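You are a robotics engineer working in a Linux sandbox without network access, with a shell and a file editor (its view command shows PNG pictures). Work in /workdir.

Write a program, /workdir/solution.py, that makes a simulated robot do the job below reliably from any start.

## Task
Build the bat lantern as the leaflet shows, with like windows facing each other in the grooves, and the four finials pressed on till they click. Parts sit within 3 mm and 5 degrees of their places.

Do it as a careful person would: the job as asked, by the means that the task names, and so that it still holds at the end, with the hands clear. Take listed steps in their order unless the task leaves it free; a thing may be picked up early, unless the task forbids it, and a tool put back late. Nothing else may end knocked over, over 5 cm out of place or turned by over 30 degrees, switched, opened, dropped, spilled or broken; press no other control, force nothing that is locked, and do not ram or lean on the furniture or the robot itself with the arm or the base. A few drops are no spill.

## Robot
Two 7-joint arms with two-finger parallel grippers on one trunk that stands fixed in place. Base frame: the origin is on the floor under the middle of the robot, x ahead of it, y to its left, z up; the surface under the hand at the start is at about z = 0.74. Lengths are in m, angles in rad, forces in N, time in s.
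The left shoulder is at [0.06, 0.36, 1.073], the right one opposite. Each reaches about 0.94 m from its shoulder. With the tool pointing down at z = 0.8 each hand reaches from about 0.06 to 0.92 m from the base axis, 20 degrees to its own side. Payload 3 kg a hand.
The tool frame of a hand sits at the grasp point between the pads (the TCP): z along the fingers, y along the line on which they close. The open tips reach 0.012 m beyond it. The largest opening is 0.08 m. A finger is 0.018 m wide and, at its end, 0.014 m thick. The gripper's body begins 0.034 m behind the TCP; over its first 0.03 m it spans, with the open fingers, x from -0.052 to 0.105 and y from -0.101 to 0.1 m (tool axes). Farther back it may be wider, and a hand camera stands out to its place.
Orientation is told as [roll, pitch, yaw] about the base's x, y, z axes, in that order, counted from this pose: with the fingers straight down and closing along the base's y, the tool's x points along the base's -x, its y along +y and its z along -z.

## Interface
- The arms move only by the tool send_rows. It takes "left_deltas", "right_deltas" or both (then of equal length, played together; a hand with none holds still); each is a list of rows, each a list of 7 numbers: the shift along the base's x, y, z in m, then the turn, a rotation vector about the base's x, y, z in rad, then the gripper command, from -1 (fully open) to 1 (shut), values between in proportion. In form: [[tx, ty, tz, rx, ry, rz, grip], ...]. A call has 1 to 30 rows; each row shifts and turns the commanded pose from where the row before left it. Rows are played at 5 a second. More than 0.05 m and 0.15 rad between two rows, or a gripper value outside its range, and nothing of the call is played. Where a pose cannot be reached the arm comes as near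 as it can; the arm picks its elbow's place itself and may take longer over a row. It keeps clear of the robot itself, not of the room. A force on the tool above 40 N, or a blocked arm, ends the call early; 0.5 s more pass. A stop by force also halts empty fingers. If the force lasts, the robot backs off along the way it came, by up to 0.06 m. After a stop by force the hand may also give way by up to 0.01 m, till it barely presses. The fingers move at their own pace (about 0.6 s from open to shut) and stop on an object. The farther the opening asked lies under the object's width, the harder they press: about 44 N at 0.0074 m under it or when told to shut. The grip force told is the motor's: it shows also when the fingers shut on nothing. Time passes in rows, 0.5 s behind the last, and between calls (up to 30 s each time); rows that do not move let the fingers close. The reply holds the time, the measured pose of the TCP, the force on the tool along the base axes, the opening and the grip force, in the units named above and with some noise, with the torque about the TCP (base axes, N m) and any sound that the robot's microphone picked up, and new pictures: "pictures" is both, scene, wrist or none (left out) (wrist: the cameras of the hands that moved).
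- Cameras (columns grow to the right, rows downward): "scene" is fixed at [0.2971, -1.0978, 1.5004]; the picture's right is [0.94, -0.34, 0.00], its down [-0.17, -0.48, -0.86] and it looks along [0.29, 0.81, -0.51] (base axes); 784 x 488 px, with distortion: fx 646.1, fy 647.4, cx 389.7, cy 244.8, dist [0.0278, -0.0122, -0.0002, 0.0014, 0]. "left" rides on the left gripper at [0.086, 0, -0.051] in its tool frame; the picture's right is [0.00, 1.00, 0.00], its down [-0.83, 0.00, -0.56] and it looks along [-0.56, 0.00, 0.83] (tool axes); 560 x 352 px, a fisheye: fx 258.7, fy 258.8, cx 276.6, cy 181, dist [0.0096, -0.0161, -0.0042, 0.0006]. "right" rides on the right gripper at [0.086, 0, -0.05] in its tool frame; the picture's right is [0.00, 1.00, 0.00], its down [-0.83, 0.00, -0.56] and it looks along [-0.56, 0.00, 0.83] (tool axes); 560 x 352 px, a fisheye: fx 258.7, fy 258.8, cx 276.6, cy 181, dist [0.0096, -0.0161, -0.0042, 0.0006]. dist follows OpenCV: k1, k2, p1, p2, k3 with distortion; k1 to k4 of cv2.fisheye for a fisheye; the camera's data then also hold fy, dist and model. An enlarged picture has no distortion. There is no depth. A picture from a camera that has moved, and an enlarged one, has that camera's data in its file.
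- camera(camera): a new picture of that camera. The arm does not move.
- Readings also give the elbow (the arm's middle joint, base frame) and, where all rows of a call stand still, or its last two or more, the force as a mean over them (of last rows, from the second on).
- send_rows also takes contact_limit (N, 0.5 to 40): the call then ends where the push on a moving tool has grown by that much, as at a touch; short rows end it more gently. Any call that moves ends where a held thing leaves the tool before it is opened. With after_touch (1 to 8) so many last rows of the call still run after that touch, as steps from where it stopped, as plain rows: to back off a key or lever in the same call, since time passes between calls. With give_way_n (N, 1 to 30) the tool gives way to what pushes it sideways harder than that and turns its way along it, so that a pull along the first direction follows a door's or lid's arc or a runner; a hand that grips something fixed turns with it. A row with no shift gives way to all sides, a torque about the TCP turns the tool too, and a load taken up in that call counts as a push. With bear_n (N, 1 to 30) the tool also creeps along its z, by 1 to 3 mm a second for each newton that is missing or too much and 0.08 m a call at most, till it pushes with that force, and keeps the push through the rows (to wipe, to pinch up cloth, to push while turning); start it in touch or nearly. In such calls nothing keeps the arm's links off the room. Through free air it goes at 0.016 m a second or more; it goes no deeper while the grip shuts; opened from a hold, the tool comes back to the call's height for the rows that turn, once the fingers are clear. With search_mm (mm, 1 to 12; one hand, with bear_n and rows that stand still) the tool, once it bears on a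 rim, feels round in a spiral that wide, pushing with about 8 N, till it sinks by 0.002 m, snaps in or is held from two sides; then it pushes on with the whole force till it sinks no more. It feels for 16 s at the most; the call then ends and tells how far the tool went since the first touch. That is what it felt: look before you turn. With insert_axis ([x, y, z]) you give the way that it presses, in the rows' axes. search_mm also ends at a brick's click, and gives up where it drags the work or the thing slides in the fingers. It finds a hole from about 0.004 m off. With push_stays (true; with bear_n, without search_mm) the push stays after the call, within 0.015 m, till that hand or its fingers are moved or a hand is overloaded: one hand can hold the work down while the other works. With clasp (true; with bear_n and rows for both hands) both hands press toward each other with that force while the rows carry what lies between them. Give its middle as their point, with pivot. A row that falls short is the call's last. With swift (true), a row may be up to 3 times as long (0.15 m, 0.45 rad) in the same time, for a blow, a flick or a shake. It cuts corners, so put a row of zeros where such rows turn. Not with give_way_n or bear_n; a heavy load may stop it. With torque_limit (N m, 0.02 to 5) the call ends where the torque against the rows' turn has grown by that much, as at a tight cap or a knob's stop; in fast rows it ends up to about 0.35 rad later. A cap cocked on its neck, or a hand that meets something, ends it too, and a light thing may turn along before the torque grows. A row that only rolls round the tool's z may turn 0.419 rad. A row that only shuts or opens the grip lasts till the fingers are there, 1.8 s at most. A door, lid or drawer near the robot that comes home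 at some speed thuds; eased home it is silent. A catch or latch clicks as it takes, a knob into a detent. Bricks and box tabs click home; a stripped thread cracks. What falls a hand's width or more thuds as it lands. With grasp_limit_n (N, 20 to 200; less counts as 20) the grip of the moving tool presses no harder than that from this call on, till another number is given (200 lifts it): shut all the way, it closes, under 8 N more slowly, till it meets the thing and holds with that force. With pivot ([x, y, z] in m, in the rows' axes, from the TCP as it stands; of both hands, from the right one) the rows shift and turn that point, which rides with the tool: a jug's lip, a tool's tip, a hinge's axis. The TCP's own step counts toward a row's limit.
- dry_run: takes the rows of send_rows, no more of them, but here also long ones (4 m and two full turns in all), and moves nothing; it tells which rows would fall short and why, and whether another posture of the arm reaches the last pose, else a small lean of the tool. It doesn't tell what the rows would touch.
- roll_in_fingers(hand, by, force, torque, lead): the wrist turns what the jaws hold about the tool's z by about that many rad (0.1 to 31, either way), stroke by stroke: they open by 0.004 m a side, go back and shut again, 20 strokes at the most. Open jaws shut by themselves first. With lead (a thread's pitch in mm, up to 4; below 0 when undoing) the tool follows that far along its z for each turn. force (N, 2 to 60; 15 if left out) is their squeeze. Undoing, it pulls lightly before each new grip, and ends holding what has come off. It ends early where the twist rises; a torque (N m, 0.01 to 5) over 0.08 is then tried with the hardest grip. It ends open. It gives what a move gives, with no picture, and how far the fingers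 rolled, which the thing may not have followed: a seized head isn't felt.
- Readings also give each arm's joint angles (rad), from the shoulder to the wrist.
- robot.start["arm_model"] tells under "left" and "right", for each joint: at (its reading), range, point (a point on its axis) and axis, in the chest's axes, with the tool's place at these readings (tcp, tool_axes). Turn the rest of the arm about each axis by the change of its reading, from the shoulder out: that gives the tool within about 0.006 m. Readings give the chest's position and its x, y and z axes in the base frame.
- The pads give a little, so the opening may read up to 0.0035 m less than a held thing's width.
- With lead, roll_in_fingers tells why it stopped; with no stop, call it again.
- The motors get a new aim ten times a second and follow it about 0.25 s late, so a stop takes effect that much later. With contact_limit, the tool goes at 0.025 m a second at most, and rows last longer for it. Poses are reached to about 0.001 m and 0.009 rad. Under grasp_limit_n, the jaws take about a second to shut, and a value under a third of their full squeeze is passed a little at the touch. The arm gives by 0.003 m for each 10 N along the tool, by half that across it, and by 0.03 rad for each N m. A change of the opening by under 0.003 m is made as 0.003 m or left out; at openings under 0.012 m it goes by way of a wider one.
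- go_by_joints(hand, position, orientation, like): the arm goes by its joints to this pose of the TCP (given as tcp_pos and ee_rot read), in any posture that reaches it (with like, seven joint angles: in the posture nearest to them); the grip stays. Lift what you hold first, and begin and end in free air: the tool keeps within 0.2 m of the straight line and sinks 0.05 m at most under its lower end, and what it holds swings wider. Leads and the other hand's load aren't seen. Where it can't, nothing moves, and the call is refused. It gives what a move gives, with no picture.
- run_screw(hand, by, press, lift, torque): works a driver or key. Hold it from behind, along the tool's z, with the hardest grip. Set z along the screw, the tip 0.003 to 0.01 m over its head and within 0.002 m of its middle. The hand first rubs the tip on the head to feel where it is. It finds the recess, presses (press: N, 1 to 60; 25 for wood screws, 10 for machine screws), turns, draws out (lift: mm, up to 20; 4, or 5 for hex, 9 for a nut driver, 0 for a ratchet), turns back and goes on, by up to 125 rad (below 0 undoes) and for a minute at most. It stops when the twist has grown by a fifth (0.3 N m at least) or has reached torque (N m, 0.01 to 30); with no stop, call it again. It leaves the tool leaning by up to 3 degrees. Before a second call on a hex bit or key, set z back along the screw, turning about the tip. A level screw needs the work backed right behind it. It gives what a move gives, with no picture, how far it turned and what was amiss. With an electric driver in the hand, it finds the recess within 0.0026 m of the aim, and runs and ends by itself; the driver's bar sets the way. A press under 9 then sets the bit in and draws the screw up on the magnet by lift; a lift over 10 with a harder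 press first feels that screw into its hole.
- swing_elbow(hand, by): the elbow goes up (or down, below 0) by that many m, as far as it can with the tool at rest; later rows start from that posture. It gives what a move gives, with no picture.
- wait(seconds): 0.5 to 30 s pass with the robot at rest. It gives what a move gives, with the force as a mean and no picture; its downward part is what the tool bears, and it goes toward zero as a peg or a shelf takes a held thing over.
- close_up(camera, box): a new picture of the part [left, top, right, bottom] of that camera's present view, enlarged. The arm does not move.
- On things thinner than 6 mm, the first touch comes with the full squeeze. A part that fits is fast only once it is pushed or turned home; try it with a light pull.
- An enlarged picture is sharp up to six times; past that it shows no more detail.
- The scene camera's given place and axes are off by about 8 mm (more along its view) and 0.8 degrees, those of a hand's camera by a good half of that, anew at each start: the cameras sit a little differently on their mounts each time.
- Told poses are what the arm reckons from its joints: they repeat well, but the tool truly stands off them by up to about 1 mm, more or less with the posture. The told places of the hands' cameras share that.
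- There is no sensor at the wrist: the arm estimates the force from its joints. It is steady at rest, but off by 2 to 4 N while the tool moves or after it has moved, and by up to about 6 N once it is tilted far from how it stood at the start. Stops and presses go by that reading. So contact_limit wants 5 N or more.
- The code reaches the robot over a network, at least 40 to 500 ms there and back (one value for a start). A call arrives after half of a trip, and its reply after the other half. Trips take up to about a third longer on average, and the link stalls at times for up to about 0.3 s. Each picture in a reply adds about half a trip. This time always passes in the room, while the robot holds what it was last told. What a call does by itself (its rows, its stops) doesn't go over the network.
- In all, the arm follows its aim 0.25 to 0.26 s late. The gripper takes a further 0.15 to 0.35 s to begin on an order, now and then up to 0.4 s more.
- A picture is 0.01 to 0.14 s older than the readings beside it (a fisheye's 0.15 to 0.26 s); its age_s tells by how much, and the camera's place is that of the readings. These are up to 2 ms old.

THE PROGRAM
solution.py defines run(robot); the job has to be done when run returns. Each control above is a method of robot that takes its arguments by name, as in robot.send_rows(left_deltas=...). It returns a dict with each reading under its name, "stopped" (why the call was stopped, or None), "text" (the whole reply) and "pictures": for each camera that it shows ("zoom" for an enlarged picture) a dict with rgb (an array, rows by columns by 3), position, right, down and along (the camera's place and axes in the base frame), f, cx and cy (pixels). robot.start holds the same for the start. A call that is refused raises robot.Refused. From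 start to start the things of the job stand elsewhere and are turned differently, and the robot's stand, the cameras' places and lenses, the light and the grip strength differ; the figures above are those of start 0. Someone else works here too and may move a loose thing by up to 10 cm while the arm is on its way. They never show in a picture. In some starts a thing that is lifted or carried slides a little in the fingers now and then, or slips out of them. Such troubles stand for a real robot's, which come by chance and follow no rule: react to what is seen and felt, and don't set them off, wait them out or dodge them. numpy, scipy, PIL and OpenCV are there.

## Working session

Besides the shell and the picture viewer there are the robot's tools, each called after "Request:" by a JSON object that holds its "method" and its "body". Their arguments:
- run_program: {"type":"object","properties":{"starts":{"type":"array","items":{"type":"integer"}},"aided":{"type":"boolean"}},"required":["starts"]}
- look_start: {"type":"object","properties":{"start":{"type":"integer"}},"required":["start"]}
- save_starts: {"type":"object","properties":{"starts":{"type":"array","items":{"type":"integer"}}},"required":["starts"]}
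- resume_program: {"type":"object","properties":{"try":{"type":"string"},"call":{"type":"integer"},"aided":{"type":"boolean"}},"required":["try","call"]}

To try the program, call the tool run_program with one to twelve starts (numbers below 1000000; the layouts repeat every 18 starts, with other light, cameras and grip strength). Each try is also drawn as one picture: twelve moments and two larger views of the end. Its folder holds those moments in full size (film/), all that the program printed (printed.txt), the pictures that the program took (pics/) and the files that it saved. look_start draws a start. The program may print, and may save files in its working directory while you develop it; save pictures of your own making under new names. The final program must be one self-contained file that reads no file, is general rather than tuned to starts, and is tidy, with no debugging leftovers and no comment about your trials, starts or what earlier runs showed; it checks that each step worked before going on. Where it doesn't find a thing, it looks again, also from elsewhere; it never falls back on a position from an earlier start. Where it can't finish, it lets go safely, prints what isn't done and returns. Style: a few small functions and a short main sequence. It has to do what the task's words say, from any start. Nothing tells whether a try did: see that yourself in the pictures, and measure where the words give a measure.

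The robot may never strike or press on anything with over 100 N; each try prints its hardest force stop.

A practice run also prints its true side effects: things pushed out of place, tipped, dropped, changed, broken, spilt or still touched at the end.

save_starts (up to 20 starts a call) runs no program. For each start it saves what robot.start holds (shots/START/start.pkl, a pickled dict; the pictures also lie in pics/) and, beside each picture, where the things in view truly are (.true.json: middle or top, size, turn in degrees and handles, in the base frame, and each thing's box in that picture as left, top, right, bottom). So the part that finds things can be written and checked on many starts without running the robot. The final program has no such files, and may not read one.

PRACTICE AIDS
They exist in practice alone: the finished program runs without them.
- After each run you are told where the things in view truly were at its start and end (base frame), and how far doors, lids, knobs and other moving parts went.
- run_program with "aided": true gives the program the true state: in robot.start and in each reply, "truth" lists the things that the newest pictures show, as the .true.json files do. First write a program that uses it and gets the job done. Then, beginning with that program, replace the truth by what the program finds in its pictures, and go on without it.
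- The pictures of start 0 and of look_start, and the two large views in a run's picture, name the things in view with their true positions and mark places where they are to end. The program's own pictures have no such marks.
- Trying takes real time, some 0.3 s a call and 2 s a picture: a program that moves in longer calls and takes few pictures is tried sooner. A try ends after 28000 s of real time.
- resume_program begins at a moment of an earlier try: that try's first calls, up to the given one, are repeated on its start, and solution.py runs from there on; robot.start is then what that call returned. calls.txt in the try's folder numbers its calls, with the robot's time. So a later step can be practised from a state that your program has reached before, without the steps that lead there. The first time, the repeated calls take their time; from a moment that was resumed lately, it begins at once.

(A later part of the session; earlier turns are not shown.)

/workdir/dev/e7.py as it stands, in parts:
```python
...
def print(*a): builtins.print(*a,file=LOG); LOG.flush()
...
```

View /workdir/pics/m.png

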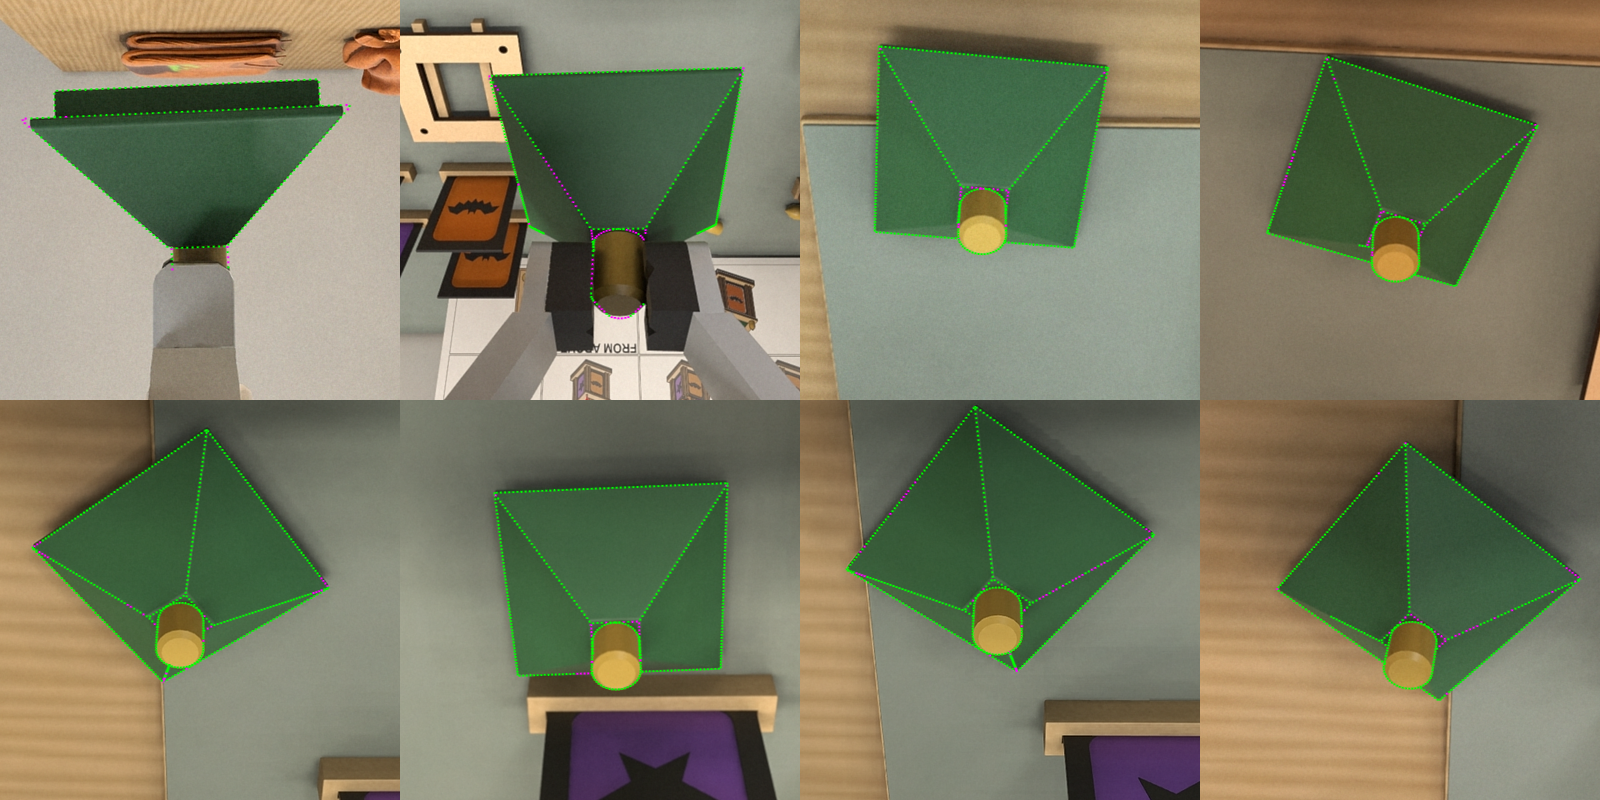

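```bash
cd /workdir; ls; ls src dev runs; cat src/a_geo.py
```

```text
dev
pics
runs
shots
solution.py
src
start0
dev:
M0.pkl
e1.py
e2.py
e3.py
e4.py
e5.py
e6.py
e7.py
e8.py
lib0.py
mont.py
t1.py
t2.py
t3.py
t4.py
t5.py
t6.py
t7.py
t8.py
vis.py

runs:
002_start0
003_start0
004_start0
005_start0
006_start0
007_start0
007_start1
007_start13
007_start16
007_start5
007_start6
007_start9
008_start0
009_start0
010_start0
010_start1
010_start5
010_start6

src:
a_geo.py
b_shapes.py
c_see.py
"""Builds the bat lantern: candle, posts, windows, top frame, finials, roof.

Every part is found by fitting its shape to the edges in the hand cameras' pictures. Grasps are
planned against what was found, and each part is aimed by sight, felt home and then looked at.
Poses are 4 x 4 matrices in the base frame; shapes are written in mm.
"""
from itertools import product

import cv2
import numpy as np
from numpy.linalg import inv, norm
from scipy.optimize import least_squares
from scipy.spatial import ConvexHull
from scipy.spatial.transform import Rotation

MM, DEG = 0.001, np.pi / 180
X, Y, Z = np.eye(3)
RANDOM = np.random.default_rng(1)


# ---------------------------------------------------------------- geometry

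def pose(shift=(0, 0, 0), turn=(0, 0, 0)):
    """The rigid motion that turns by a rotation vector and then shifts."""
    motion = np.eye(4)
    motion[:3, :3] = Rotation.from_rotvec(np.array(turn, float)).as_matrix()
    motion[:3, 3] = shift
    return motion


def spin(axis, degrees):
    return pose(turn=axis * degrees * DEG)


def moved(motion, points):
    return np.asarray(points) @ motion[:3, :3].T + motion[:3, 3]


def step_between(start, goal):
    """Shift and rotation vector, along the base axes, that lead from one pose to another."""
    turn = Rotation.from_matrix(goal[:3, :3] @ start[:3, :3].T).as_rotvec()
    return np.r_[goal[:3, 3] - start[:3, 3], turn]


def stepped(start, step):
    goal = pose(turn=step[3:]) @ start
    goal[:3, 3] = start[:3, 3] + step[:3]
    return goal


def unit(vectors):
    return vectors / np.maximum(norm(vectors, axis=-1, keepdims=True), 1e-12)


def rectangle(half_x, half_y, z, x=0, y=0):
    return np.array([(x + i * half_x, y + j * half_y, z) for i, j in zip((1, -1, -1, 1, 1), (1, 1, -1, -1, 1))])


def circle(radius, z, x=0, y=0):
    angles = np.arange(0, 361, 15) * DEG
    return np.c_[x + radius * np.cos(angles), y + radius * np.sin(angles), np.full(25, z)]


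def block(half_x, half_y, low, high, x=0, y=0):
    return np.r_[rectangle(half_x, half_y, low, x, y), rectangle(half_x, half_y, high, x, y)]


def lathed(*profile):
    return np.concatenate([circle(radius, z) for z, radius in profile])


def hull_edges(hull):
    """Each edge of a convex body as its two ends and the normals of its two faces."""
    for face, (triangle, neighbours) in enumerate(zip(hull.simplices, hull.neighbors)):
        for corner, other in zip(triangle, neighbours):
            normals = hull.equations[[face, other], :3]
            if other > face and normals[0] @ normals[1] < 0.9999:
                yield (*hull.points[triangle[triangle != corner]], *normals)


class Shape:
    """A rigid thing made of convex bodies, with lines (points, normal) marked on their faces."""

    def __init__(self, bodies, marks=(), spacing=1.2):
        hulls = [ConvexHull(body * MM) for body in bodies]
        self.bodies = [np.unique(hull.equations.round(6), axis=0) for hull in hulls]
        edges = [edge for hull in hulls for edge in hull_edges(hull)]
        edges += [(a * MM, b * MM, normal, normal)
                  for outline, normal in marks for a, b in zip(outline, outline[1:])]
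        edges = np.array(edges)
        self.corners = np.unique(edges[:, :2].reshape(-1, 3).round(6), axis=0)
        counts = np.ceil(norm(edges[:, 1] - edges[:, 0], axis=1) / (spacing * MM)).astype(int)
        shares = np.concatenate([(np.arange(count) + 0.5) / count for count in counts])
        edges = np.repeat(edges, counts, axis=0)
        self.points = edges[:, 0] + shares[:, None] * (edges[:, 1] - edges[:, 0])
        self.tangents, self.normals = unit(edges[:, 1] - edges[:, 0]), edges[:, 2:]
        bend = (edges[:, 2] * edges[:, 3]).sum(1)
        self.drawn = (bend < 0.7) | (bend > 0.9999)
        cells = np.round(self.points / (4 * MM))
        self.cloud = np.r_[self.corners, self.points[np.unique(cells, axis=0, return_index=True)[1]]]
        self.middle = (self.corners.min(0) + self.corners.max(0)) / 2
        self.radius = norm(self.corners - self.middle, axis=1).max()

    def distance(self, points):
        """How far points lie outside the shape, never overrated; below zero inside."""
        return np.min([(points @ body[:, :3].T + body[:, 3]).max(1) for body in self.bodies], axis=0)

    def hides(self, points, eye, margin=-0.2 * MM):
        """Which of the points the shape, grown by the margin, hides from an eye."""
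        hidden = np.zeros(len(points), bool)
        for body in self.bodies:
            height = points @ body[:, :3].T + body[:, 3] - margin
            climb = (eye - points) @ body[:, :3].T
            crossing = -height / np.where(abs(climb) < 1e-12, 1e-12, climb)
            enters = np.where(climb < 0, crossing, 0).max(1).clip(0)
            leaves = np.where(climb >= 0, crossing, 1).min(1).clip(None, 1)
            hidden |= enters < leaves
        return hidden
```

```bash
cd /workdir; cat src/b_shapes.py; cat src/c_see.py
```

```text
# ---------------------------------------------------------------- the kit

CORNERS = [(40, -40), (40, 40), (-40, -40), (-40, 40)]


def window_shape(half_figure):
    figure = half_figure + [(-x, z) for x, z in half_figure[::-1] if x]
    pane = [(x * 18.1 + 8 * np.cos(a), 45 + z * 28.4 + 8 * np.sin(a))
            for quarter, (x, z) in enumerate(((1, 1), (-1, 1), (-1, -1), (1, -1)))
            for a in (quarter * 90 + np.arange(0, 91, 30)) * DEG]
    return Shape([block(34.5, 1.5, 0, 90)], [(np.array([(x, depth * side, z) for x, z in line + line[:1]]), Y * side)
                                             for line, depth in ((pane, 1.4), (figure, 1.4)) for side in (1, -1)])


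def post_shape():
    groove = np.array([(9, y, z) for y, z in ((-2.1, 100.5), (-2.1, 9.5), (2.1, 9.5), (2.1, 100.5))])
    marks = [(moved(turn, outline), moved(turn, normal)) for turn in (spin(Z, a) for a in range(0, 360, 90))
             for outline, normal in ((groove, X), (rectangle(2, 2.1, 100.5, 7)[:4], Z))]
    return Shape([block(5, 5, 0, 9.5), block(9, 9, 9.5, 100.5), lathed((100.5, 3), (114.5, 3), (116, 1.5))], marks)


BASE = Shape([block(56, 56, 0, 16)], [(circle(15.6, 16), Z)] + [(rectangle(5.3, 5.3, 16, *at), Z) for at in CORNERS])
CANDLE = Shape([lathed((0, 15), (38.5, 15), (40, 13.5)), lathed((39, 2), (43.5, 3.9), (46, 4.3), (52, 3.1), (59, 0.2))])
POST = post_shape()
BAT = window_shape([(0, 38.1), (2.6, 42.8), (6.3, 39.9), (9.1, 44.4), (13.6, 41.7), (16.7, 47.1), (22.8, 46.3),
                    (19.4, 53), (12.1, 55.5), (7.9, 51.2), (3.6, 50.3), (2.8, 55.7), (1.6, 53)])
STAR = window_shape([(0, 65.1), (4.7, 52.6), (17.9, 51.9), (7.8, 43.7), (11.1, 30.6), (0, 37.9)])
FRAME = Shape([block(52, 52, -3, 3)], [(outline, Z * side) for side in (1, -1) for outline in
                                       [rectangle(29, 29, 3 * side)] + [circle(3.4, 3 * side, *at) for at in CORNERS]])
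FINIAL = Shape([lathed((0, 7.5), (12, 7.5), (15.5, 6.1), (22, 0.5))], [(circle(3.3, 0), -Z)], spacing=0.6)
ROOF = Shape([block(28.5, 28.5, 0, 5), np.r_[block(33, 33, 5, 7), rectangle(7, 7, 37)], lathed((37, 6), (51, 6))])


# ---------------------------------------------------------------- seeing

class View:
    """A picture with the place of its camera, and what is known to block the sight in it."""

    def __init__(self, picture, mount=np.eye(4), screens=()):
        self.lens, self.screens = picture, list(screens)
        axes = np.column_stack([picture[axis] for axis in ("right", "down", "along")])
        self.told = pose(picture["position"], Rotation.from_matrix(axes).as_rotvec())
        self.camera = self.told @ mount
        self.light = cv2.GaussianBlur((np.asarray(picture["rgb"], np.float32) / 255) ** 2.2, (0, 0), 0.8) + 0.001
        self.size = np.array(self.light.shape[1::-1])
        self.cache = {}

    def pixels(self, points, camera=None):
        return lens_pixels(self.lens, moved(inv(self.camera if camera is None else camera), points))

    def sees(self, points, things):
        """Which points lie in the picture and behind none of the things, given as (shape, pose)."""
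        pixels, eye = self.pixels(points), self.camera[:3, 3]
        seen = ((pixels > 4) & (pixels < self.size - 5)).all(1)
        rays = unit(points - eye)
        seen &= rays @ self.camera[:3, 2] > 0.5
        for shape, place in self.screens + list(things):
            middle = moved(place, shape.middle) - eye
            near = seen & (norm(np.cross(rays, middle), axis=1) < shape.radius)
            if near.any():
                seen[near] = ~shape.hides(moved(inv(place), points[near]), moved(inv(place), eye))
        return seen

    def edge_maps(self, blur):
        """For eight directions across an edge, how surely there is such an edge at each pixel."""
        if blur not in self.cache:
            smooth = cv2.GaussianBlur(16 * self.light ** 0.25, (0, 0), blur / 2)
            slope_x, slope_y = (cv2.Sobel(smooth, -1, *order, scale=(1 + blur) / 12) for order in ((1, 0), (0, 1)))
            xx, xy, yy = (np.einsum("ijk,ijk->ij", *pair) for pair in
                          ((slope_x, slope_x), (slope_x, slope_y), (slope_y, slope_y)))
            maps = []
            for angle in np.arange(8) * np.pi / 8:
                across = xx * np.cos(angle) ** 2 + xy * np.sin(2 * angle) + yy * np.sin(angle) ** 2
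                sureness = (across / (xx + yy + 0.05)) ** 4
                maps.append(cv2.GaussianBlur(sureness.astype(np.float32), (0, 0), blur / 2))
            self.cache[blur] = np.array(maps)
        return self.cache[blur]


def lens_pixels(lens, points):
    """Where points, given in a camera's own axes, fall in its picture."""
    flat = points[..., :2] / np.maximum(points[..., 2:], 1e-4)
    if lens.get("model") == "fisheye":
        angle = np.arctan(norm(flat, axis=-1, keepdims=True))
        flat = unit(flat) * angle * np.polyval([*lens["dist"][::-1], 1], angle ** 2)
    elif "dist" in lens:
        flat = flat * np.polyval([lens["dist"][1], lens["dist"][0], 1], (flat ** 2).sum(-1, keepdims=True))
    return flat * (lens["f"], lens.get("fy", lens["f"])) + (lens["cx"], lens["cy"])


def sample(image, pixels):
    return cv2.remap(image, np.asarray(pixels, np.float32), None, cv2.INTER_LINEAR, borderMode=cv2.BORDER_REPLICATE)


def outline(view, shape, place, others, frame):
    """The shape's visible edge points: pixels, directions across, and pixel motion per step of the frame."""
    facing = np.einsum("ijk,ik->ij", shape.normals, unit(moved(inv(place), view.camera[:3, 3]) - shape.points))
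    chosen = np.flatnonzero((facing.min(1) * facing.max(1) < 0) | shape.drawn & (facing.min(1) > 0.12))
    chosen = chosen[view.sees(moved(place, shape.points[chosen]), [(shape, place), *others])]
    points = moved(place, shape.points[chosen])
    pixels = view.pixels(points)
    slopes = np.stack([view.pixels(points + 1e-5 * axis) - pixels for axis in (X, Y, Z)], axis=2) / 1e-5
    along = np.einsum("ijk,ik->ij", slopes, shape.tangents[chosen] @ place[:3, :3].T)
    turning = np.cross((points - frame[:3, 3])[:, None], slopes)
    motion = np.concatenate([slopes @ frame[:3, :3], turning @ frame[:3, :3]], axis=2)
    return pixels, unit(along[:, ::-1] * (1, -1)), motion, chosen


def edge_offsets(view, pixels, across, reach):
    """How far across each edge point the picture's edge lies, and how distinct it is (0 to 1)."""
    steps = np.arange(-reach - 1, reach + 1.01, 0.5)
    line = pixels[:, None] + steps[:, None] * across[:, None]
    along = across[:, None, ::-1] * (1, -1)
    profile = sum(sample(view.light, line + side * along) for side in (-1, 0, 1)) / 3
    slope = norm((profile[:, 2:] - profile[:, :-2]) / profile.mean(1, keepdims=True) ** 0.7, axis=2)
    before, peak, after = slope[:, :-2], slope[:, 1:-1], slope[:, 2:]
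    merit = peak * ((peak >= before) & (peak > after)) * np.exp(-(steps[2:-2] / reach) ** 2)
    best = (np.arange(len(pixels)), merit.argmax(1))
    fine = 0.25 * (after - before)[best] / np.maximum((2 * peak - before - after)[best], 1e-6)
    return steps[2:-2][best[1]] + fine.clip(-0.5, 0.5), merit[best] ** 2 / (merit[best] ** 2 + 0.025 ** 2)


def nudged(place, frame, step):
    return frame @ pose(step[:3], step[3:]) @ inv(frame) @ place


def rough_fit(shape, guess, views, spread, others, frame):
    """A random search, narrowed round by round, for the step that lays most edges on the pictures' edges."""
    step, cloud = np.zeros(6), RANDOM.normal(size=(1500, 6)) * spread
    for blur in (5, 5, 3, 3, 1.5):
        scores = -0.004 * (((step + cloud) / spread) ** 2).sum(1)
        for view in views:
            pixels, across, motion, _ = outline(view, shape, nudged(guess, frame, step), others, frame)
            if len(pixels):
                few = RANDOM.permutation(len(pixels))[:200]
                spots = (pixels[few, :, None] + motion[few] @ cloud.T).round().astype(int)
                direction = np.round(np.arctan2(across[few, 1], across[few, 0]) / np.pi * 8).astype(int) % 8
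                scores += view.edge_maps(blur)[direction[:, None], spots[:, 1].clip(0, view.size[1] - 1),
                                               spots[:, 0].clip(0, view.size[0] - 1)].mean(0) / len(views)
        leaders = cloud[np.argsort(-scores)[:30]]
        step, leaders = step + leaders[0], leaders - leaders[0]
        cloud = np.r_[leaders, np.repeat(leaders, 20, 0) + RANDOM.normal(size=(600, 6)) * spread * blur / 20]
    return step


def fit(shape, guess, views, spread, others=(), frame=None):
    """The pose near the guess that matches the pictures best, and the share of its edges that show in them.

    The spread tells how far off the guess may be, in mm and degrees along the axes of the frame.
    """
    frame = pose(guess[:3, 3]) if frame is None else frame
    spread = np.array(spread) * np.repeat([MM, DEG], 3)
    step, shares = rough_fit(shape, guess, views, spread, others, frame), [0]
    for reach in (5, 4, 3, 3, 2, 2, 2):
        normal, pull, shares = np.diag(spread ** -2), -step / spread ** 2, []
        for view in views:
            pixels, across, motion, _ = outline(view, shape, nudged(guess, frame, step), others, frame)
            if len(pixels) > 10:
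                offsets, sureness = edge_offsets(view, pixels, across, reach)
                slopes = np.einsum("ij,ijk->ik", across, motion)
                weights = sureness * (1 - (offsets / reach) ** 2).clip(0) ** 2 * min(4, 150 / len(pixels))
                normal, pull = normal + slopes.T * weights @ slopes, pull + slopes.T * weights @ offsets
                shares += list(sureness * (abs(offsets) < 1.2))
        step = step + np.linalg.solve(normal, pull)
    return nudged(guess, frame, step), np.mean(shares or [0])
```

```bash
cd /workdir; cat dev/vis.py; cat dev/lib0.py; cat dev/e8.py
```

```text
import sys,pickle,glob,json,time
src=''.join(open(f).read() for f in sorted(glob.glob('/workdir/src/[a-c]_*.py')))
exec(src)
def loadpic(path):
    j=json.load(open(path[:-4]+'.json')); j=j.get('camera',j)
    j={k:(np.array(v) if isinstance(v,list) else v) for k,v in j.items()}
    j['rgb']=cv2.imread(path)[:,:,::-1].copy(); return j
def draw(view,items,scale=1,others=()):
    im=cv2.resize(np.ascontiguousarray(view.lens['rgb'][:,:,::-1]),None,fx=scale,fy=scale,interpolation=cv2.INTER_CUBIC)
    for k,(shape,place) in enumerate(items):
        px,ac,_,_=outline(view,shape,place,[it for j,it in enumerate(items) if j!=k]+list(others),np.eye(4))
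        if not len(px): continue
        off,s=edge_offsets(view,px,ac,2)
        for p,o,ss in zip(px,off,s):
            c=(0,255,0) if abs(o)<1.2 and ss>0.5 else (255,0,255)
            cv2.circle(im,tuple(np.round(((p+0.5)*scale-0.5)*16).astype(int)),8,c,-1,cv2.LINE_AA,4)
    return im
def grid(ims,out,cols=3):
    h=max(i.shape[0] for i in ims); w=max(i.shape[1] for i in ims); rows=(len(ims)+cols-1)//cols
    g=np.zeros((rows*h,cols*w,3),np.uint8)
    for k,im in enumerate(ims): g[k//cols*h:k//cols*h+im.shape[0],k%cols*w:k%cols*w+im.shape[1]]=im
    cv2.imwrite(out,g)
def show(T): return np.round(T[:3,3]*1000,2).tolist(),np.round(Rotation.from_matrix(T[:3,:3]).as_euler('xyz',degrees=True),2).tolist()
def calib(s,h):
    d=pickle.load(open(f'/workdir/runs/007_start{s}/data.pkl','rb'))
    t=[t for t in d['truth'] if t['name']=='lantern base'][0]
    G=pose(np.array(t['centre'])-[0,0,0.008],Z*(t['yaw']+90)*DEG)
    views=[View(e['pic']) for e in d['log'] if e['tag']=='cal' and e['hand']==h]
    top=rectangle(56,56,16)*MM
    obs=[v.pixels(moved(fit(BASE,G,[v],(5,5,4,0.6,0.6,1.5))[0],top)) for v in views]
    def res(x):
        B=nudged(G,pose(G[:3,3]),np.r_[x[:3],0,0,x[3]]); M=pose(x[4:7],x[7:])
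        return np.concatenate([(v.pixels(moved(B,top),v.told@M)-o).ravel() for v,o in zip(views,obs)]+[x[4:7]/0.004*0.5,x[7:]/0.008*0.5])
    r=least_squares(res,np.zeros(10),x_scale=1e-3)
    return pose(r.x[4:7],r.x[7:]),r
from scipy.spatial import cKDTree
def refine(build,p0,sig,items,iters=3):
    """items: list of (guess pose,[views],spread,others)"""
    p=np.array(p0,float); poses=[it[0] for it in items]
    for itn in range(iters):
        sh=build(*p); meas=[]
        for k,(G,vs,sp,oth) in enumerate(items):
            poses[k],sc=fit(sh,poses[k],vs,sp if itn==0 else np.minimum(sp,1),oth)
            for v in vs:
                px,ac,_,_=outline(v,sh,poses[k],oth,np.eye(4)); off,su=edge_offsets(v,px,ac,(8,5,3)[min(itn,2)])
                m=su>0.5; meas.append((k,v,(px+off[:,None]*ac)[m],ac[m]))
        def res(x):
            sh=build(*x[:len(p)]); out=[(x[:len(p)]-p0)/sig*3]
            for k,v,pts,ac0 in meas:
                d=x[len(p)+6*k:len(p)+6*k+6]; P=nudged(poses[k],pose(poses[k][:3,3]),d*np.repeat([MM,DEG],3))
                px,ac,_,_=outline(v,sh,P,items[k][3],np.eye(4))
                f=lambda px,ac: np.c_[px,15*(ac[:,0]**2-ac[:,1]**2),30*ac[:,0]*ac[:,1]]
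                _,i=cKDTree(f(px,ac)).query(f(pts,ac0)); a=ac[i]*np.sign((ac[i]*ac0).sum(1))[:,None]
                out.append(((pts-px[i])*a).sum(1))
            out+= [x[len(p)+6*k:len(p)+6*k+6]/np.array(it[2]) for k,it in enumerate(items)]
            return np.concatenate(out)
        x=np.r_[p,np.zeros(6*len(items))]
        for _ in range(2):
            r=res(x); J=np.stack([(res(x+0.05*e)-r)/0.05 for e in np.eye(len(x))],1)
            w=1/(1+(r/1.5)**2); w[:len(p)]=1; w[abs(J).max(1)>60]=0
            x=x-np.linalg.solve(J.T*w@J+1e-6*np.eye(len(x)),J.T*w@r)
        p=x[:len(p)]
        for k in range(len(items)): poses[k]=nudged(poses[k],pose(poses[k][:3,3]),x[len(p)+6*k:len(p)+6*k+6]*np.repeat([MM,DEG],3))
        print(np.round(p,2),'med',np.round(np.median(abs(r)),2))
    return p,poses
import numpy as np, pickle, time
from scipy.spatial.transform import Rotation as Rot
R0=np.diag([-1.,1,-1])
def rpy(r,p,y): return Rot.from_euler('xyz',[r,p,y]).as_matrix()@R0
class B:
    def __init__(s,robot):
        s.r=robot; s.last=robot.start; s.grip={'left':-1,'right':-1}; s.n=0
    def pose(s,h):
        return np.array(s.last[h+'_tcp_pos']), rpy(*s.last[h+'_ee_rot'])
    def move(s,h,p,R=None,step=0.04,astep=0.12,hold=1,**kw):
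        p0,Ra=s.pose(h)
        if R is None: R=Ra
        d=np.array(p)-p0; w=Rot.from_matrix(R@Ra.T).as_rotvec()
        n=int(max(1,np.ceil(np.linalg.norm(d)/step),np.ceil(np.linalg.norm(w)/astep)))
        rows=[[*(d/n),*(w/n),s.grip[h]]]*n+[[0]*6+[s.grip[h]]]*hold
        for i in range(0,len(rows),30):
            s.last=s.r.send_rows(**{h+'_deltas':rows[i:i+30]},**kw)
            if s.last['stopped']: print('STOP',s.last['stopped']); break
        p1,R1=s.pose(h)
        print(h,'err',np.round((p1-p)*1000,2),np.round(Rot.from_matrix(R1@R.T).as_rotvec(),4),s.last[h+'_wrist_force'],s.last[h+'_joint angles'],s.last['clock'])
        return s.last
    def rows(s,h,rows,**kw):
        s.last=s.r.send_rows(**{h+'_deltas':rows},**kw); return s.last
    def setgrip(s,h,w,**kw):
        s.grip[h]=float(1-2*w/0.08)
        return s.rows(h,[[0]*6+[s.grip[h]]],**kw)
    def campose(s,h):
        p,R=s.pose(h)
        C=np.array([[0,1,0],[-.829,0,-.559],[-.559,0,.829]]).T
        return p+R@[0.086,0,-0.051],R@C
    def px(s,h,X):
        p,C=s.campose(h); v=C.T@(np.array(X)-p)
        th=np.arctan2(np.hypot(v[0],v[1]),v[2]); a=np.arctan2(v[1],v[0])
        return 276.6+258.7*th*np.cos(a),181+258.7*th*np.sin(a)
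    def zoom(s,h,X,z):
        u,v=s.px(h,X); w,hh=560/z/2,352/z/2
        u=np.clip(u,w,560-w); v=np.clip(v,hh,352-hh)
        r=s.r.close_up(camera=h,box=[int(u-w),int(v-hh),int(u+w),int(v+hh)])
        return r['pictures']['zoom']
    def view(s,h,X,d,tilt,yaw):
        """camera at distance d looking at X, its axis tilted from vertical"""
        R=rpy(0,-(tilt-np.radians(34)),yaw)
        al=R@[-.559,0,.829]
        s.move(h,np.array(X)-al*d-R@[0.086,0,-0.051],R,hold=2)
import builtins
def print(*a): pass
def run(robot):
    b=B(robot); rad=np.radians
    log=[]
    def keep(h,tag,p):
        log.append(dict(hand=h,tag=tag,pic=p,tcp=b.last[h+'_tcp_pos'],rot=b.last[h+'_ee_rot'],q=b.last[h+'_joint angles'],opening=b.last[h+'_opening']))
    truth=robot.start['truth']
    base=np.array([t for t in truth if t['name']=='lantern base'][0]['centre'])+[0,0,0.008]
    b.move('right',[0.4,-0.4,1.03],rpy(0,0,0)); b.move('left',[0.4,0.4,1.03],rpy(0,0,0))
    keep('left','scene',robot.camera(camera='scene')['pictures']['scene'])
    for h,s in [('left',1),('right',-1)]:
        b.move(h,[0.42,0.3*s,0.86],rpy(0,0,0))
        p,R=b.pose(h)
        for side in (1,-1): keep(h,'open',b.zoom(h,p+R@[0,0.047*side,0.003],5))
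        b.setgrip(h,0); keep(h,'shut',b.zoom(h,p+R@[0,0,0.003],5))
        b.move(h,[0.42,0.3*s,1.06],rpy(0,0,0))
        for y,yaw in ((0.22,-10),(0.0,0)):
            b.move(h,[base[0]-0.03,base[1]+y*s,1.08],rpy(0,rad(-25),rad(yaw*s)),hold=2); keep(h,'far',robot.camera(camera=h)['pictures'][h])
        b.move(h,[0.4,0.4*s,1.03],rpy(0,0,0))
    pickle.dump(dict(log=log,truth=truth,model=robot.start['arm_model']),open('data.pkl','wb'))
```

View /workdir/start0/pics/000_scene.png

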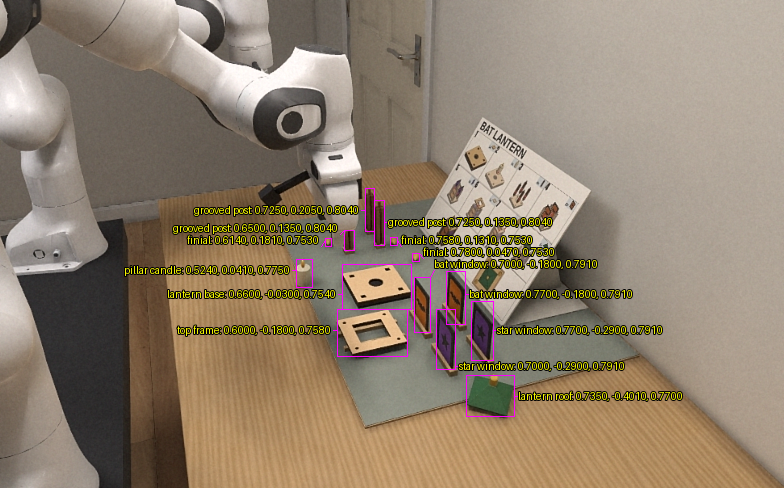

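```bash
cd /workdir; cat dev/e7.py; ls runs/010_start0 runs/010_start0/pics runs/009_start0/pics; python3 -c "
import pickle
d=pickle.load(open('shots/0/start.pkl','rb'))
print(d.keys()); print(d['arm_model']); 
for k,v in d['pictures'].items(): print(k,{a:b for a,b in v.items() if a!='rgb'})
"; python3 - <<'E'
import pickle
d=pickle.load(open('/workdir/runs/010_start0/data.pkl','rb'))
for t in d['truth']: print(t)
E
```

```text
import builtins
LOG=open('log.txt','w')
def print(*a): builtins.print(*a,file=LOG); LOG.flush()
def exact(b,h,p,R,tol=0.0003,n=8):
    for i in range(n):
        p1,R1=b.pose(h)
        if np.linalg.norm((p1-p)[:2])<tol and abs(p1[2]-p[2])<0.001: break
        d=p-p1; w=Rot.from_matrix(R@R1.T).as_rotvec(); g=b.grip[h]
        b.rows(h,[[d[0],d[1],d[2]+0.003,*w,g],[0,0,-0.003,0,0,0,g],[0]*6+[g]])
        print('  exact',np.round((b.pose(h)[0]-p)*1000,2))
def pick(b,h,p,R,w,top=0.97):
    p=np.array(p); p0,_=b.pose(h)
    b.move(h,[p0[0],p0[1],max(top,p0[2])]); b.move(h,[p[0],p[1],top],R); b.setgrip(h,w)
    b.move(h,p+[0,0,0.01],R); exact(b,h,p,R,0.0006,3); b.setgrip(h,0); print('held',b.last[h+'_opening'])
    q,R=b.pose(h)
    b.move(h,[q[0],q[1],top])
    return q,R
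def insert(b,h,p,R,depth,top=0.97,search=3,force=10,w=0.03):
    p=np.array(p)
    b.move(h,[p[0],p[1],top],R); b.move(h,p+[0,0,depth+0.006],R); exact(b,h,p+[0,0,depth+0.002],R)
    b.zoom(h,b.pose(h)[0]-[0,0,0.04],1.6)
    g=b.grip[h]; n=min(28,int((depth+0.005)/0.002)+1)
    r=b.rows(h,[[0,0,-(depth+0.005)/n,0,0,0,g]]*n+[[0]*6+[g]],contact_limit=6)
    print('PUSH',r['stopped'],np.round((b.pose(h)[0]-p)*1000,2),r[h+'_wrist_force'])
    if b.pose(h)[0][2]-p[2]>0.002:
        r=b.rows(h,[[0]*6+[g]]*3,bear_n=force,search_mm=search)
        print('SEARCH',r['stopped'],np.round((b.pose(h)[0]-p)*1000,2),r[h+'_wrist_force']); print([l for l in r['text'].split('\n') if 'since' in l or 'sound' in l or 'hear' in l])
    b.zoom(h,b.pose(h)[0]-[0,0,0.04],1.6)
    b.setgrip(h,w); q,_=b.pose(h); b.move(h,[q[0],q[1],top])

def tr(robot): print([(t['name'],t['centre'],t['yaw'],t['tilt']) for t in robot.camera(camera='scene')['truth']])
def window(b,h,src,dst,yaw,top=0.99):
    rad=np.radians
    q,Rq=pick(b,h,[*src,0.828],rpy(0,0,rad(90)),0.03,top=top)
    R=Rot.from_euler('z',rad(yaw-90)).as_matrix()@Rq
    seat=np.array([*dst,q[2]+0.016]); g=b.grip[h]
    b.move(h,[*dst,top],R); exact(b,h,seat+[0,0,0.092],R)
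    b.zoom(h,b.pose(h)[0]-[0,0,0.05],1.6)
    r=b.rows(h,[[0,0,-0.002,0,0,0,g]]*5+[[0,0,-0.005,0,0,0,g]]*18+[[0]*6+[g]],contact_limit=6)
    print('WPUSH',r['stopped'],np.round((b.pose(h)[0]-seat)*1000,2),r[h+'_wrist_force'])
    if b.pose(h)[0][2]-seat[2]>0.003:
        r=b.rows(h,[[0]*6+[g]]*3,bear_n=6,search_mm=2)
        print('SEARCH',r['stopped'],np.round((b.pose(h)[0]-seat)*1000,2),r[h+'_wrist_force'])
    b.zoom(h,b.pose(h)[0]-[0,0,0.05],1.6)
    b.setgrip(h,0.02); q,_=b.pose(h); b.move(h,[q[0],q[1],top])
def run(robot):
    b=B(robot); rad=np.radians; R=rpy(0,0,0)
    b.move('right',[0.45,-0.4,1.03],R)
    q,Rq=pick(b,'left',[0.524,0.041,0.775],R,0.05)
    insert(b,'left',[0.66,-0.03,q[2]+0.010],Rq,0.006,w=0.045)
    for src,dst in [((0.65,0.135),(0.70,-0.07)),((0.65,0.205),(0.70,0.01)),((0.725,0.135),(0.62,-0.07)),((0.725,0.205),(0.62,0.01))]:
        q,Rq=pick(b,'left',[*src,0.838],R,0.034,top=0.99)
        insert(b,'left',[*dst,q[2]+0.007],Rq,0.009,top=0.99)
    b.view('left',[0.66,-0.03,0.8],0.3,rad(34),0); b.zoom('left',[0.66,-0.03,0.8],2.4); tr(robot)
    b.move('left',[0.45,0.4,1.03],R)
    window(b,'right',(0.70,-0.18),(0.70,-0.03),90); window(b,'right',(0.77,-0.18),(0.62,-0.03),90)
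    window(b,'right',(0.70,-0.29),(0.66,0.01),0); window(b,'right',(0.77,-0.29),(0.66,-0.07),0)
    b.view('right',[0.66,-0.03,0.8],0.3,rad(34),0); b.zoom('right',[0.66,-0.03,0.8],2.4); tr(robot)
runs/009_start0/pics:
000_left.json
000_left.png
000_right.json
000_right.png
000_scene.json
000_scene.png
024_zoom.json
024_zoom.png
027_zoom.json
027_zoom.png
046_zoom.json
046_zoom.png
050_zoom.json
050_zoom.png
068_zoom.json
068_zoom.png
072_zoom.json
072_zoom.png
088_zoom.json
088_zoom.png
092_zoom.json
092_zoom.png
111_zoom.json
111_zoom.png
115_zoom.json
115_zoom.png
119_zoom.json
119_zoom.png
120_scene.json
120_scene.png
139_zoom.json
139_zoom.png
144_zoom.json
144_zoom.png

runs/010_start0:
calls.txt
data.pkl
film
film.png
pics
printed.txt
solution.py

runs/010_start0/pics:
000_left.json
000_left.png
000_right.json
000_right.png
000_scene.json
000_scene.png
003_scene.json
003_scene.png
005_zoom.json
005_zoom.png
006_zoom.json
006_zoom.png
009_zoom.json
009_zoom.png
013_left.json
013_left.png
015_left.json
015_left.png
019_zoom.json
019_zoom.png
020_zoom.json
020_zoom.png
023_zoom.json
023_zoom.png
027_right.json
027_right.png
029_right.json
029_right.png
dict_keys(['stopped', 'text', 'clock', 'left_tcp_pos', 'left_ee_rot', 'left_wrist_force', 'left_torque', 'left_opening', 'left_finger_force', 'left_joint angles', 'left_elbow', 'right_tcp_pos', 'right_ee_rot', 'right_wrist_force', 'right_torque', 'right_opening', 'right_finger_force', 'right_joint angles', 'right_elbow', 'chest position', 'chest axes', 'pictures', 'arm_model'])
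{'left': {'at': [0.10158, -0.28152, 0.11449, 2.45236, 0.037, 0.9718, 0.18954], 'range': [[-2.86234, 2.86234], [-1.72788, 1.72788], [-2.86234, 2.86234], [0.10472, 3.03687], [-2.86234, 2.86234], [-0.57596, 3.12414], [-3.64774, 2.07694]], 'point': [[0.06, 0.36, 0.0], [0.06, 0.36, 0.0], [-0.0274, 0.3689, 0.3036], [0.05, 0.3515, 0.3263], [0.4061, 0.2799, 0.177], [0.4061, 0.2799, 0.177], [0.4923, 0.2634, 0.0698]], 'axis': [[0.0, 0.0, -1.0], [0.1014, 0.9948, 0.0], [0.2765, -0.0282, -0.9606], [0.21, 0.9772, 0.0318], [-0.8097, 0.1556, 0.5658], [0.1895, 0.9819, 0.0012], [0.0022, -0.0017, 1.0]], 'slides': [False, False, False, False, False, False, False], 'tcp': [0.4921, 0.2635, -0.0302], 'tool_axes': [[-1.0, 0.0012, 0.0022], [0.0012, 1.0, 0.0017], [-0.0022, 0.0017, -1.0]]}, 'right': {'at': [0.28501, -0.04032, 0.07557, 2.31675, 0.00401, 0.86481, 0.35762], 'range': [[-2.86234, 2.86234], [-1.72788, 1.72788], [-2.86234, 2.86234], [0.10472, 3.03687], [-2.86234, 2.86234], [-0.57596, 3.12414], [-3.64774, 2.07694]], 'point': [[0.06, -0.36, 0.0], [0.06, -0.36, 0.0], [0.0478, -0.3636, 0.3157], [0.1249, -0.3345, 0.3191], [0.4486, -0.2131, 0.1328], [0.4486, -0.2131, 0.1328], [0.5311, -0.1822, 0.0258]], 'axis': [[0.0, 0.0, 1.0], [-0.2812, 0.9597, 0.0], [-0.0387, -0.0113, 0.9992], [-0.3527, 0.9357, -0.003], [0.7129, 0.2666, -0.6486], [-0.3503, 0.9366, 0.0], [0.0002, 0.0, -1.0]], 'slides': [False, False, False, False, False, False, False], 'tcp': [0.5311, -0.1822, -0.0742], 'tool_axes': [[-1.0, -0.0003, -0.0002], [-0.0004, 1.0, 0.0], [0.0002, 0.0, -1.0]]}}
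scene {'position': array([ 0.2971, -1.0978,  1.5004]), 'right': array([ 0.9402, -0.3407,  0.    ]), 'down': array([-0.1729, -0.477 , -0.8617]), 'along': array([ 0.2936,  0.8102, -0.5074]), 'f': 646.1, 'cx': 389.7, 'cy': 244.8, 'fy': 647.4, 'dist': array([ 0.0278, -0.0122, -0.0002,  0.0014,  0.    ]), 'model': 'radial', 'age_s': 0.081}
right {'position': array([ 0.4452, -0.183 ,  1.0506]), 'right': array([-1.1e-03,  1.0e+00,  7.0e-04]), 'down': array([8.275e-01, 5.000e-04, 5.615e-01]), 'along': array([ 0.5615,  0.0011, -0.8275]), 'f': 258.7, 'cx': 276.6, 'cy': 181.0, 'fy': 258.8, 'dist': array([ 0.0096, -0.0161, -0.0042,  0.0006]), 'model': 'fisheye', 'age_s': 0.243}
left {'position': array([0.406 , 0.2635, 1.0938]), 'right': array([2.0e-04, 1.0e+00, 2.4e-03]), 'down': array([ 0.8289, -0.0015,  0.5595]), 'along': array([ 0.5595,  0.0018, -0.8289]), 'f': 258.7, 'cx': 276.6, 'cy': 181.0, 'fy': 258.8, 'dist': array([ 0.0096, -0.0161, -0.0042,  0.0006]), 'model': 'fisheye', 'age_s': 0.238}
{'name': 'lantern base', 'centre': [0.66, -0.03, 0.754], 'size': [0.112, 0.112, 0.016], 'yaw': -90.0, 'tilt': 0, 'foot_top_z': [0.746, 0.762]}
{'name': 'pillar candle', 'centre': [0.524, 0.041, 0.775], 'size': [0.03, 0.03, 0.059], 'yaw': -52.0, 'tilt': 0, 'foot_top_z': [0.746, 0.805]}
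{'name': 'grooved post', 'centre': [0.65, 0.205, 0.804], 'size': [0.018, 0.018, 0.116], 'yaw': -90.0, 'tilt': 0, 'foot_top_z': [0.746, 0.862]}
{'name': 'bat window', 'centre': [0.7, -0.18, 0.791], 'size': [0.069, 0.003, 0.09], 'yaw': -90.0, 'tilt': 0, 'foot_top_z': [0.746, 0.836]}
{'name': 'grooved post', 'centre': [0.65, 0.135, 0.804], 'size': [0.018, 0.018, 0.116], 'yaw': -90.0, 'tilt': 0, 'foot_top_z': [0.746, 0.862]}
{'name': 'bat window', 'centre': [0.77, -0.18, 0.791], 'size': [0.069, 0.003, 0.09], 'yaw': -90.0, 'tilt': 0, 'foot_top_z': [0.746, 0.836]}
{'name': 'grooved post', 'centre': [0.725, 0.205, 0.804], 'size': [0.018, 0.018, 0.116], 'yaw': -90.0, 'tilt': 0, 'foot_top_z': [0.746, 0.862]}
{'name': 'star window', 'centre': [0.7, -0.29, 0.791], 'size': [0.069, 0.003, 0.09], 'yaw': -90.0, 'tilt': 0, 'foot_top_z': [0.746, 0.836]}
{'name': 'grooved post', 'centre': [0.725, 0.135, 0.804], 'size': [0.018, 0.018, 0.116], 'yaw': -90.0, 'tilt': 0, 'foot_top_z': [0.746, 0.862]}
{'name': 'star window', 'centre': [0.77, -0.29, 0.791], 'size': [0.069, 0.003, 0.09], 'yaw': -90.0, 'tilt': 0, 'foot_top_z': [0.746, 0.836]}
{'name': 'top frame', 'centre': [0.6, -0.18, 0.758], 'size': [0.104, 0.104, 0.006], 'yaw': -90.0, 'tilt': 0, 'foot_top_z': [0.755, 0.761]}
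{'name': 'lantern roof', 'centre': [0.735, -0.401, 0.77], 'size': [0.066, 0.066, 0.051], 'yaw': -38.0, 'tilt': 7, 'foot_top_z': [0.739, 0.801]}
{'name': 'finial', 'centre': [0.736, 0.24, 0.753], 'size': [0.015, 0.015, 0.022], 'yaw': 7.0, 'tilt': 90, 'foot_top_z': [0.744, 0.762]}
{'name': 'finial', 'centre': [0.78, 0.047, 0.753], 'size': [0.015, 0.015, 0.022], 'yaw': -26.0, 'tilt': 90, 'foot_top_z': [0.744, 0.762]}
{'name': 'finial', 'centre': [0.758, 0.131, 0.753], 'size': [0.015, 0.015, 0.022], 'yaw': -10.0, 'tilt': 90, 'foot_top_z': [0.744, 0.762]}
{'name': 'finial', 'centre': [0.614, 0.181, 0.753], 'size': [0.015, 0.015, 0.022], 'yaw': -15.0, 'tilt': 90, 'foot_top_z': [0.744, 0.762]}
```

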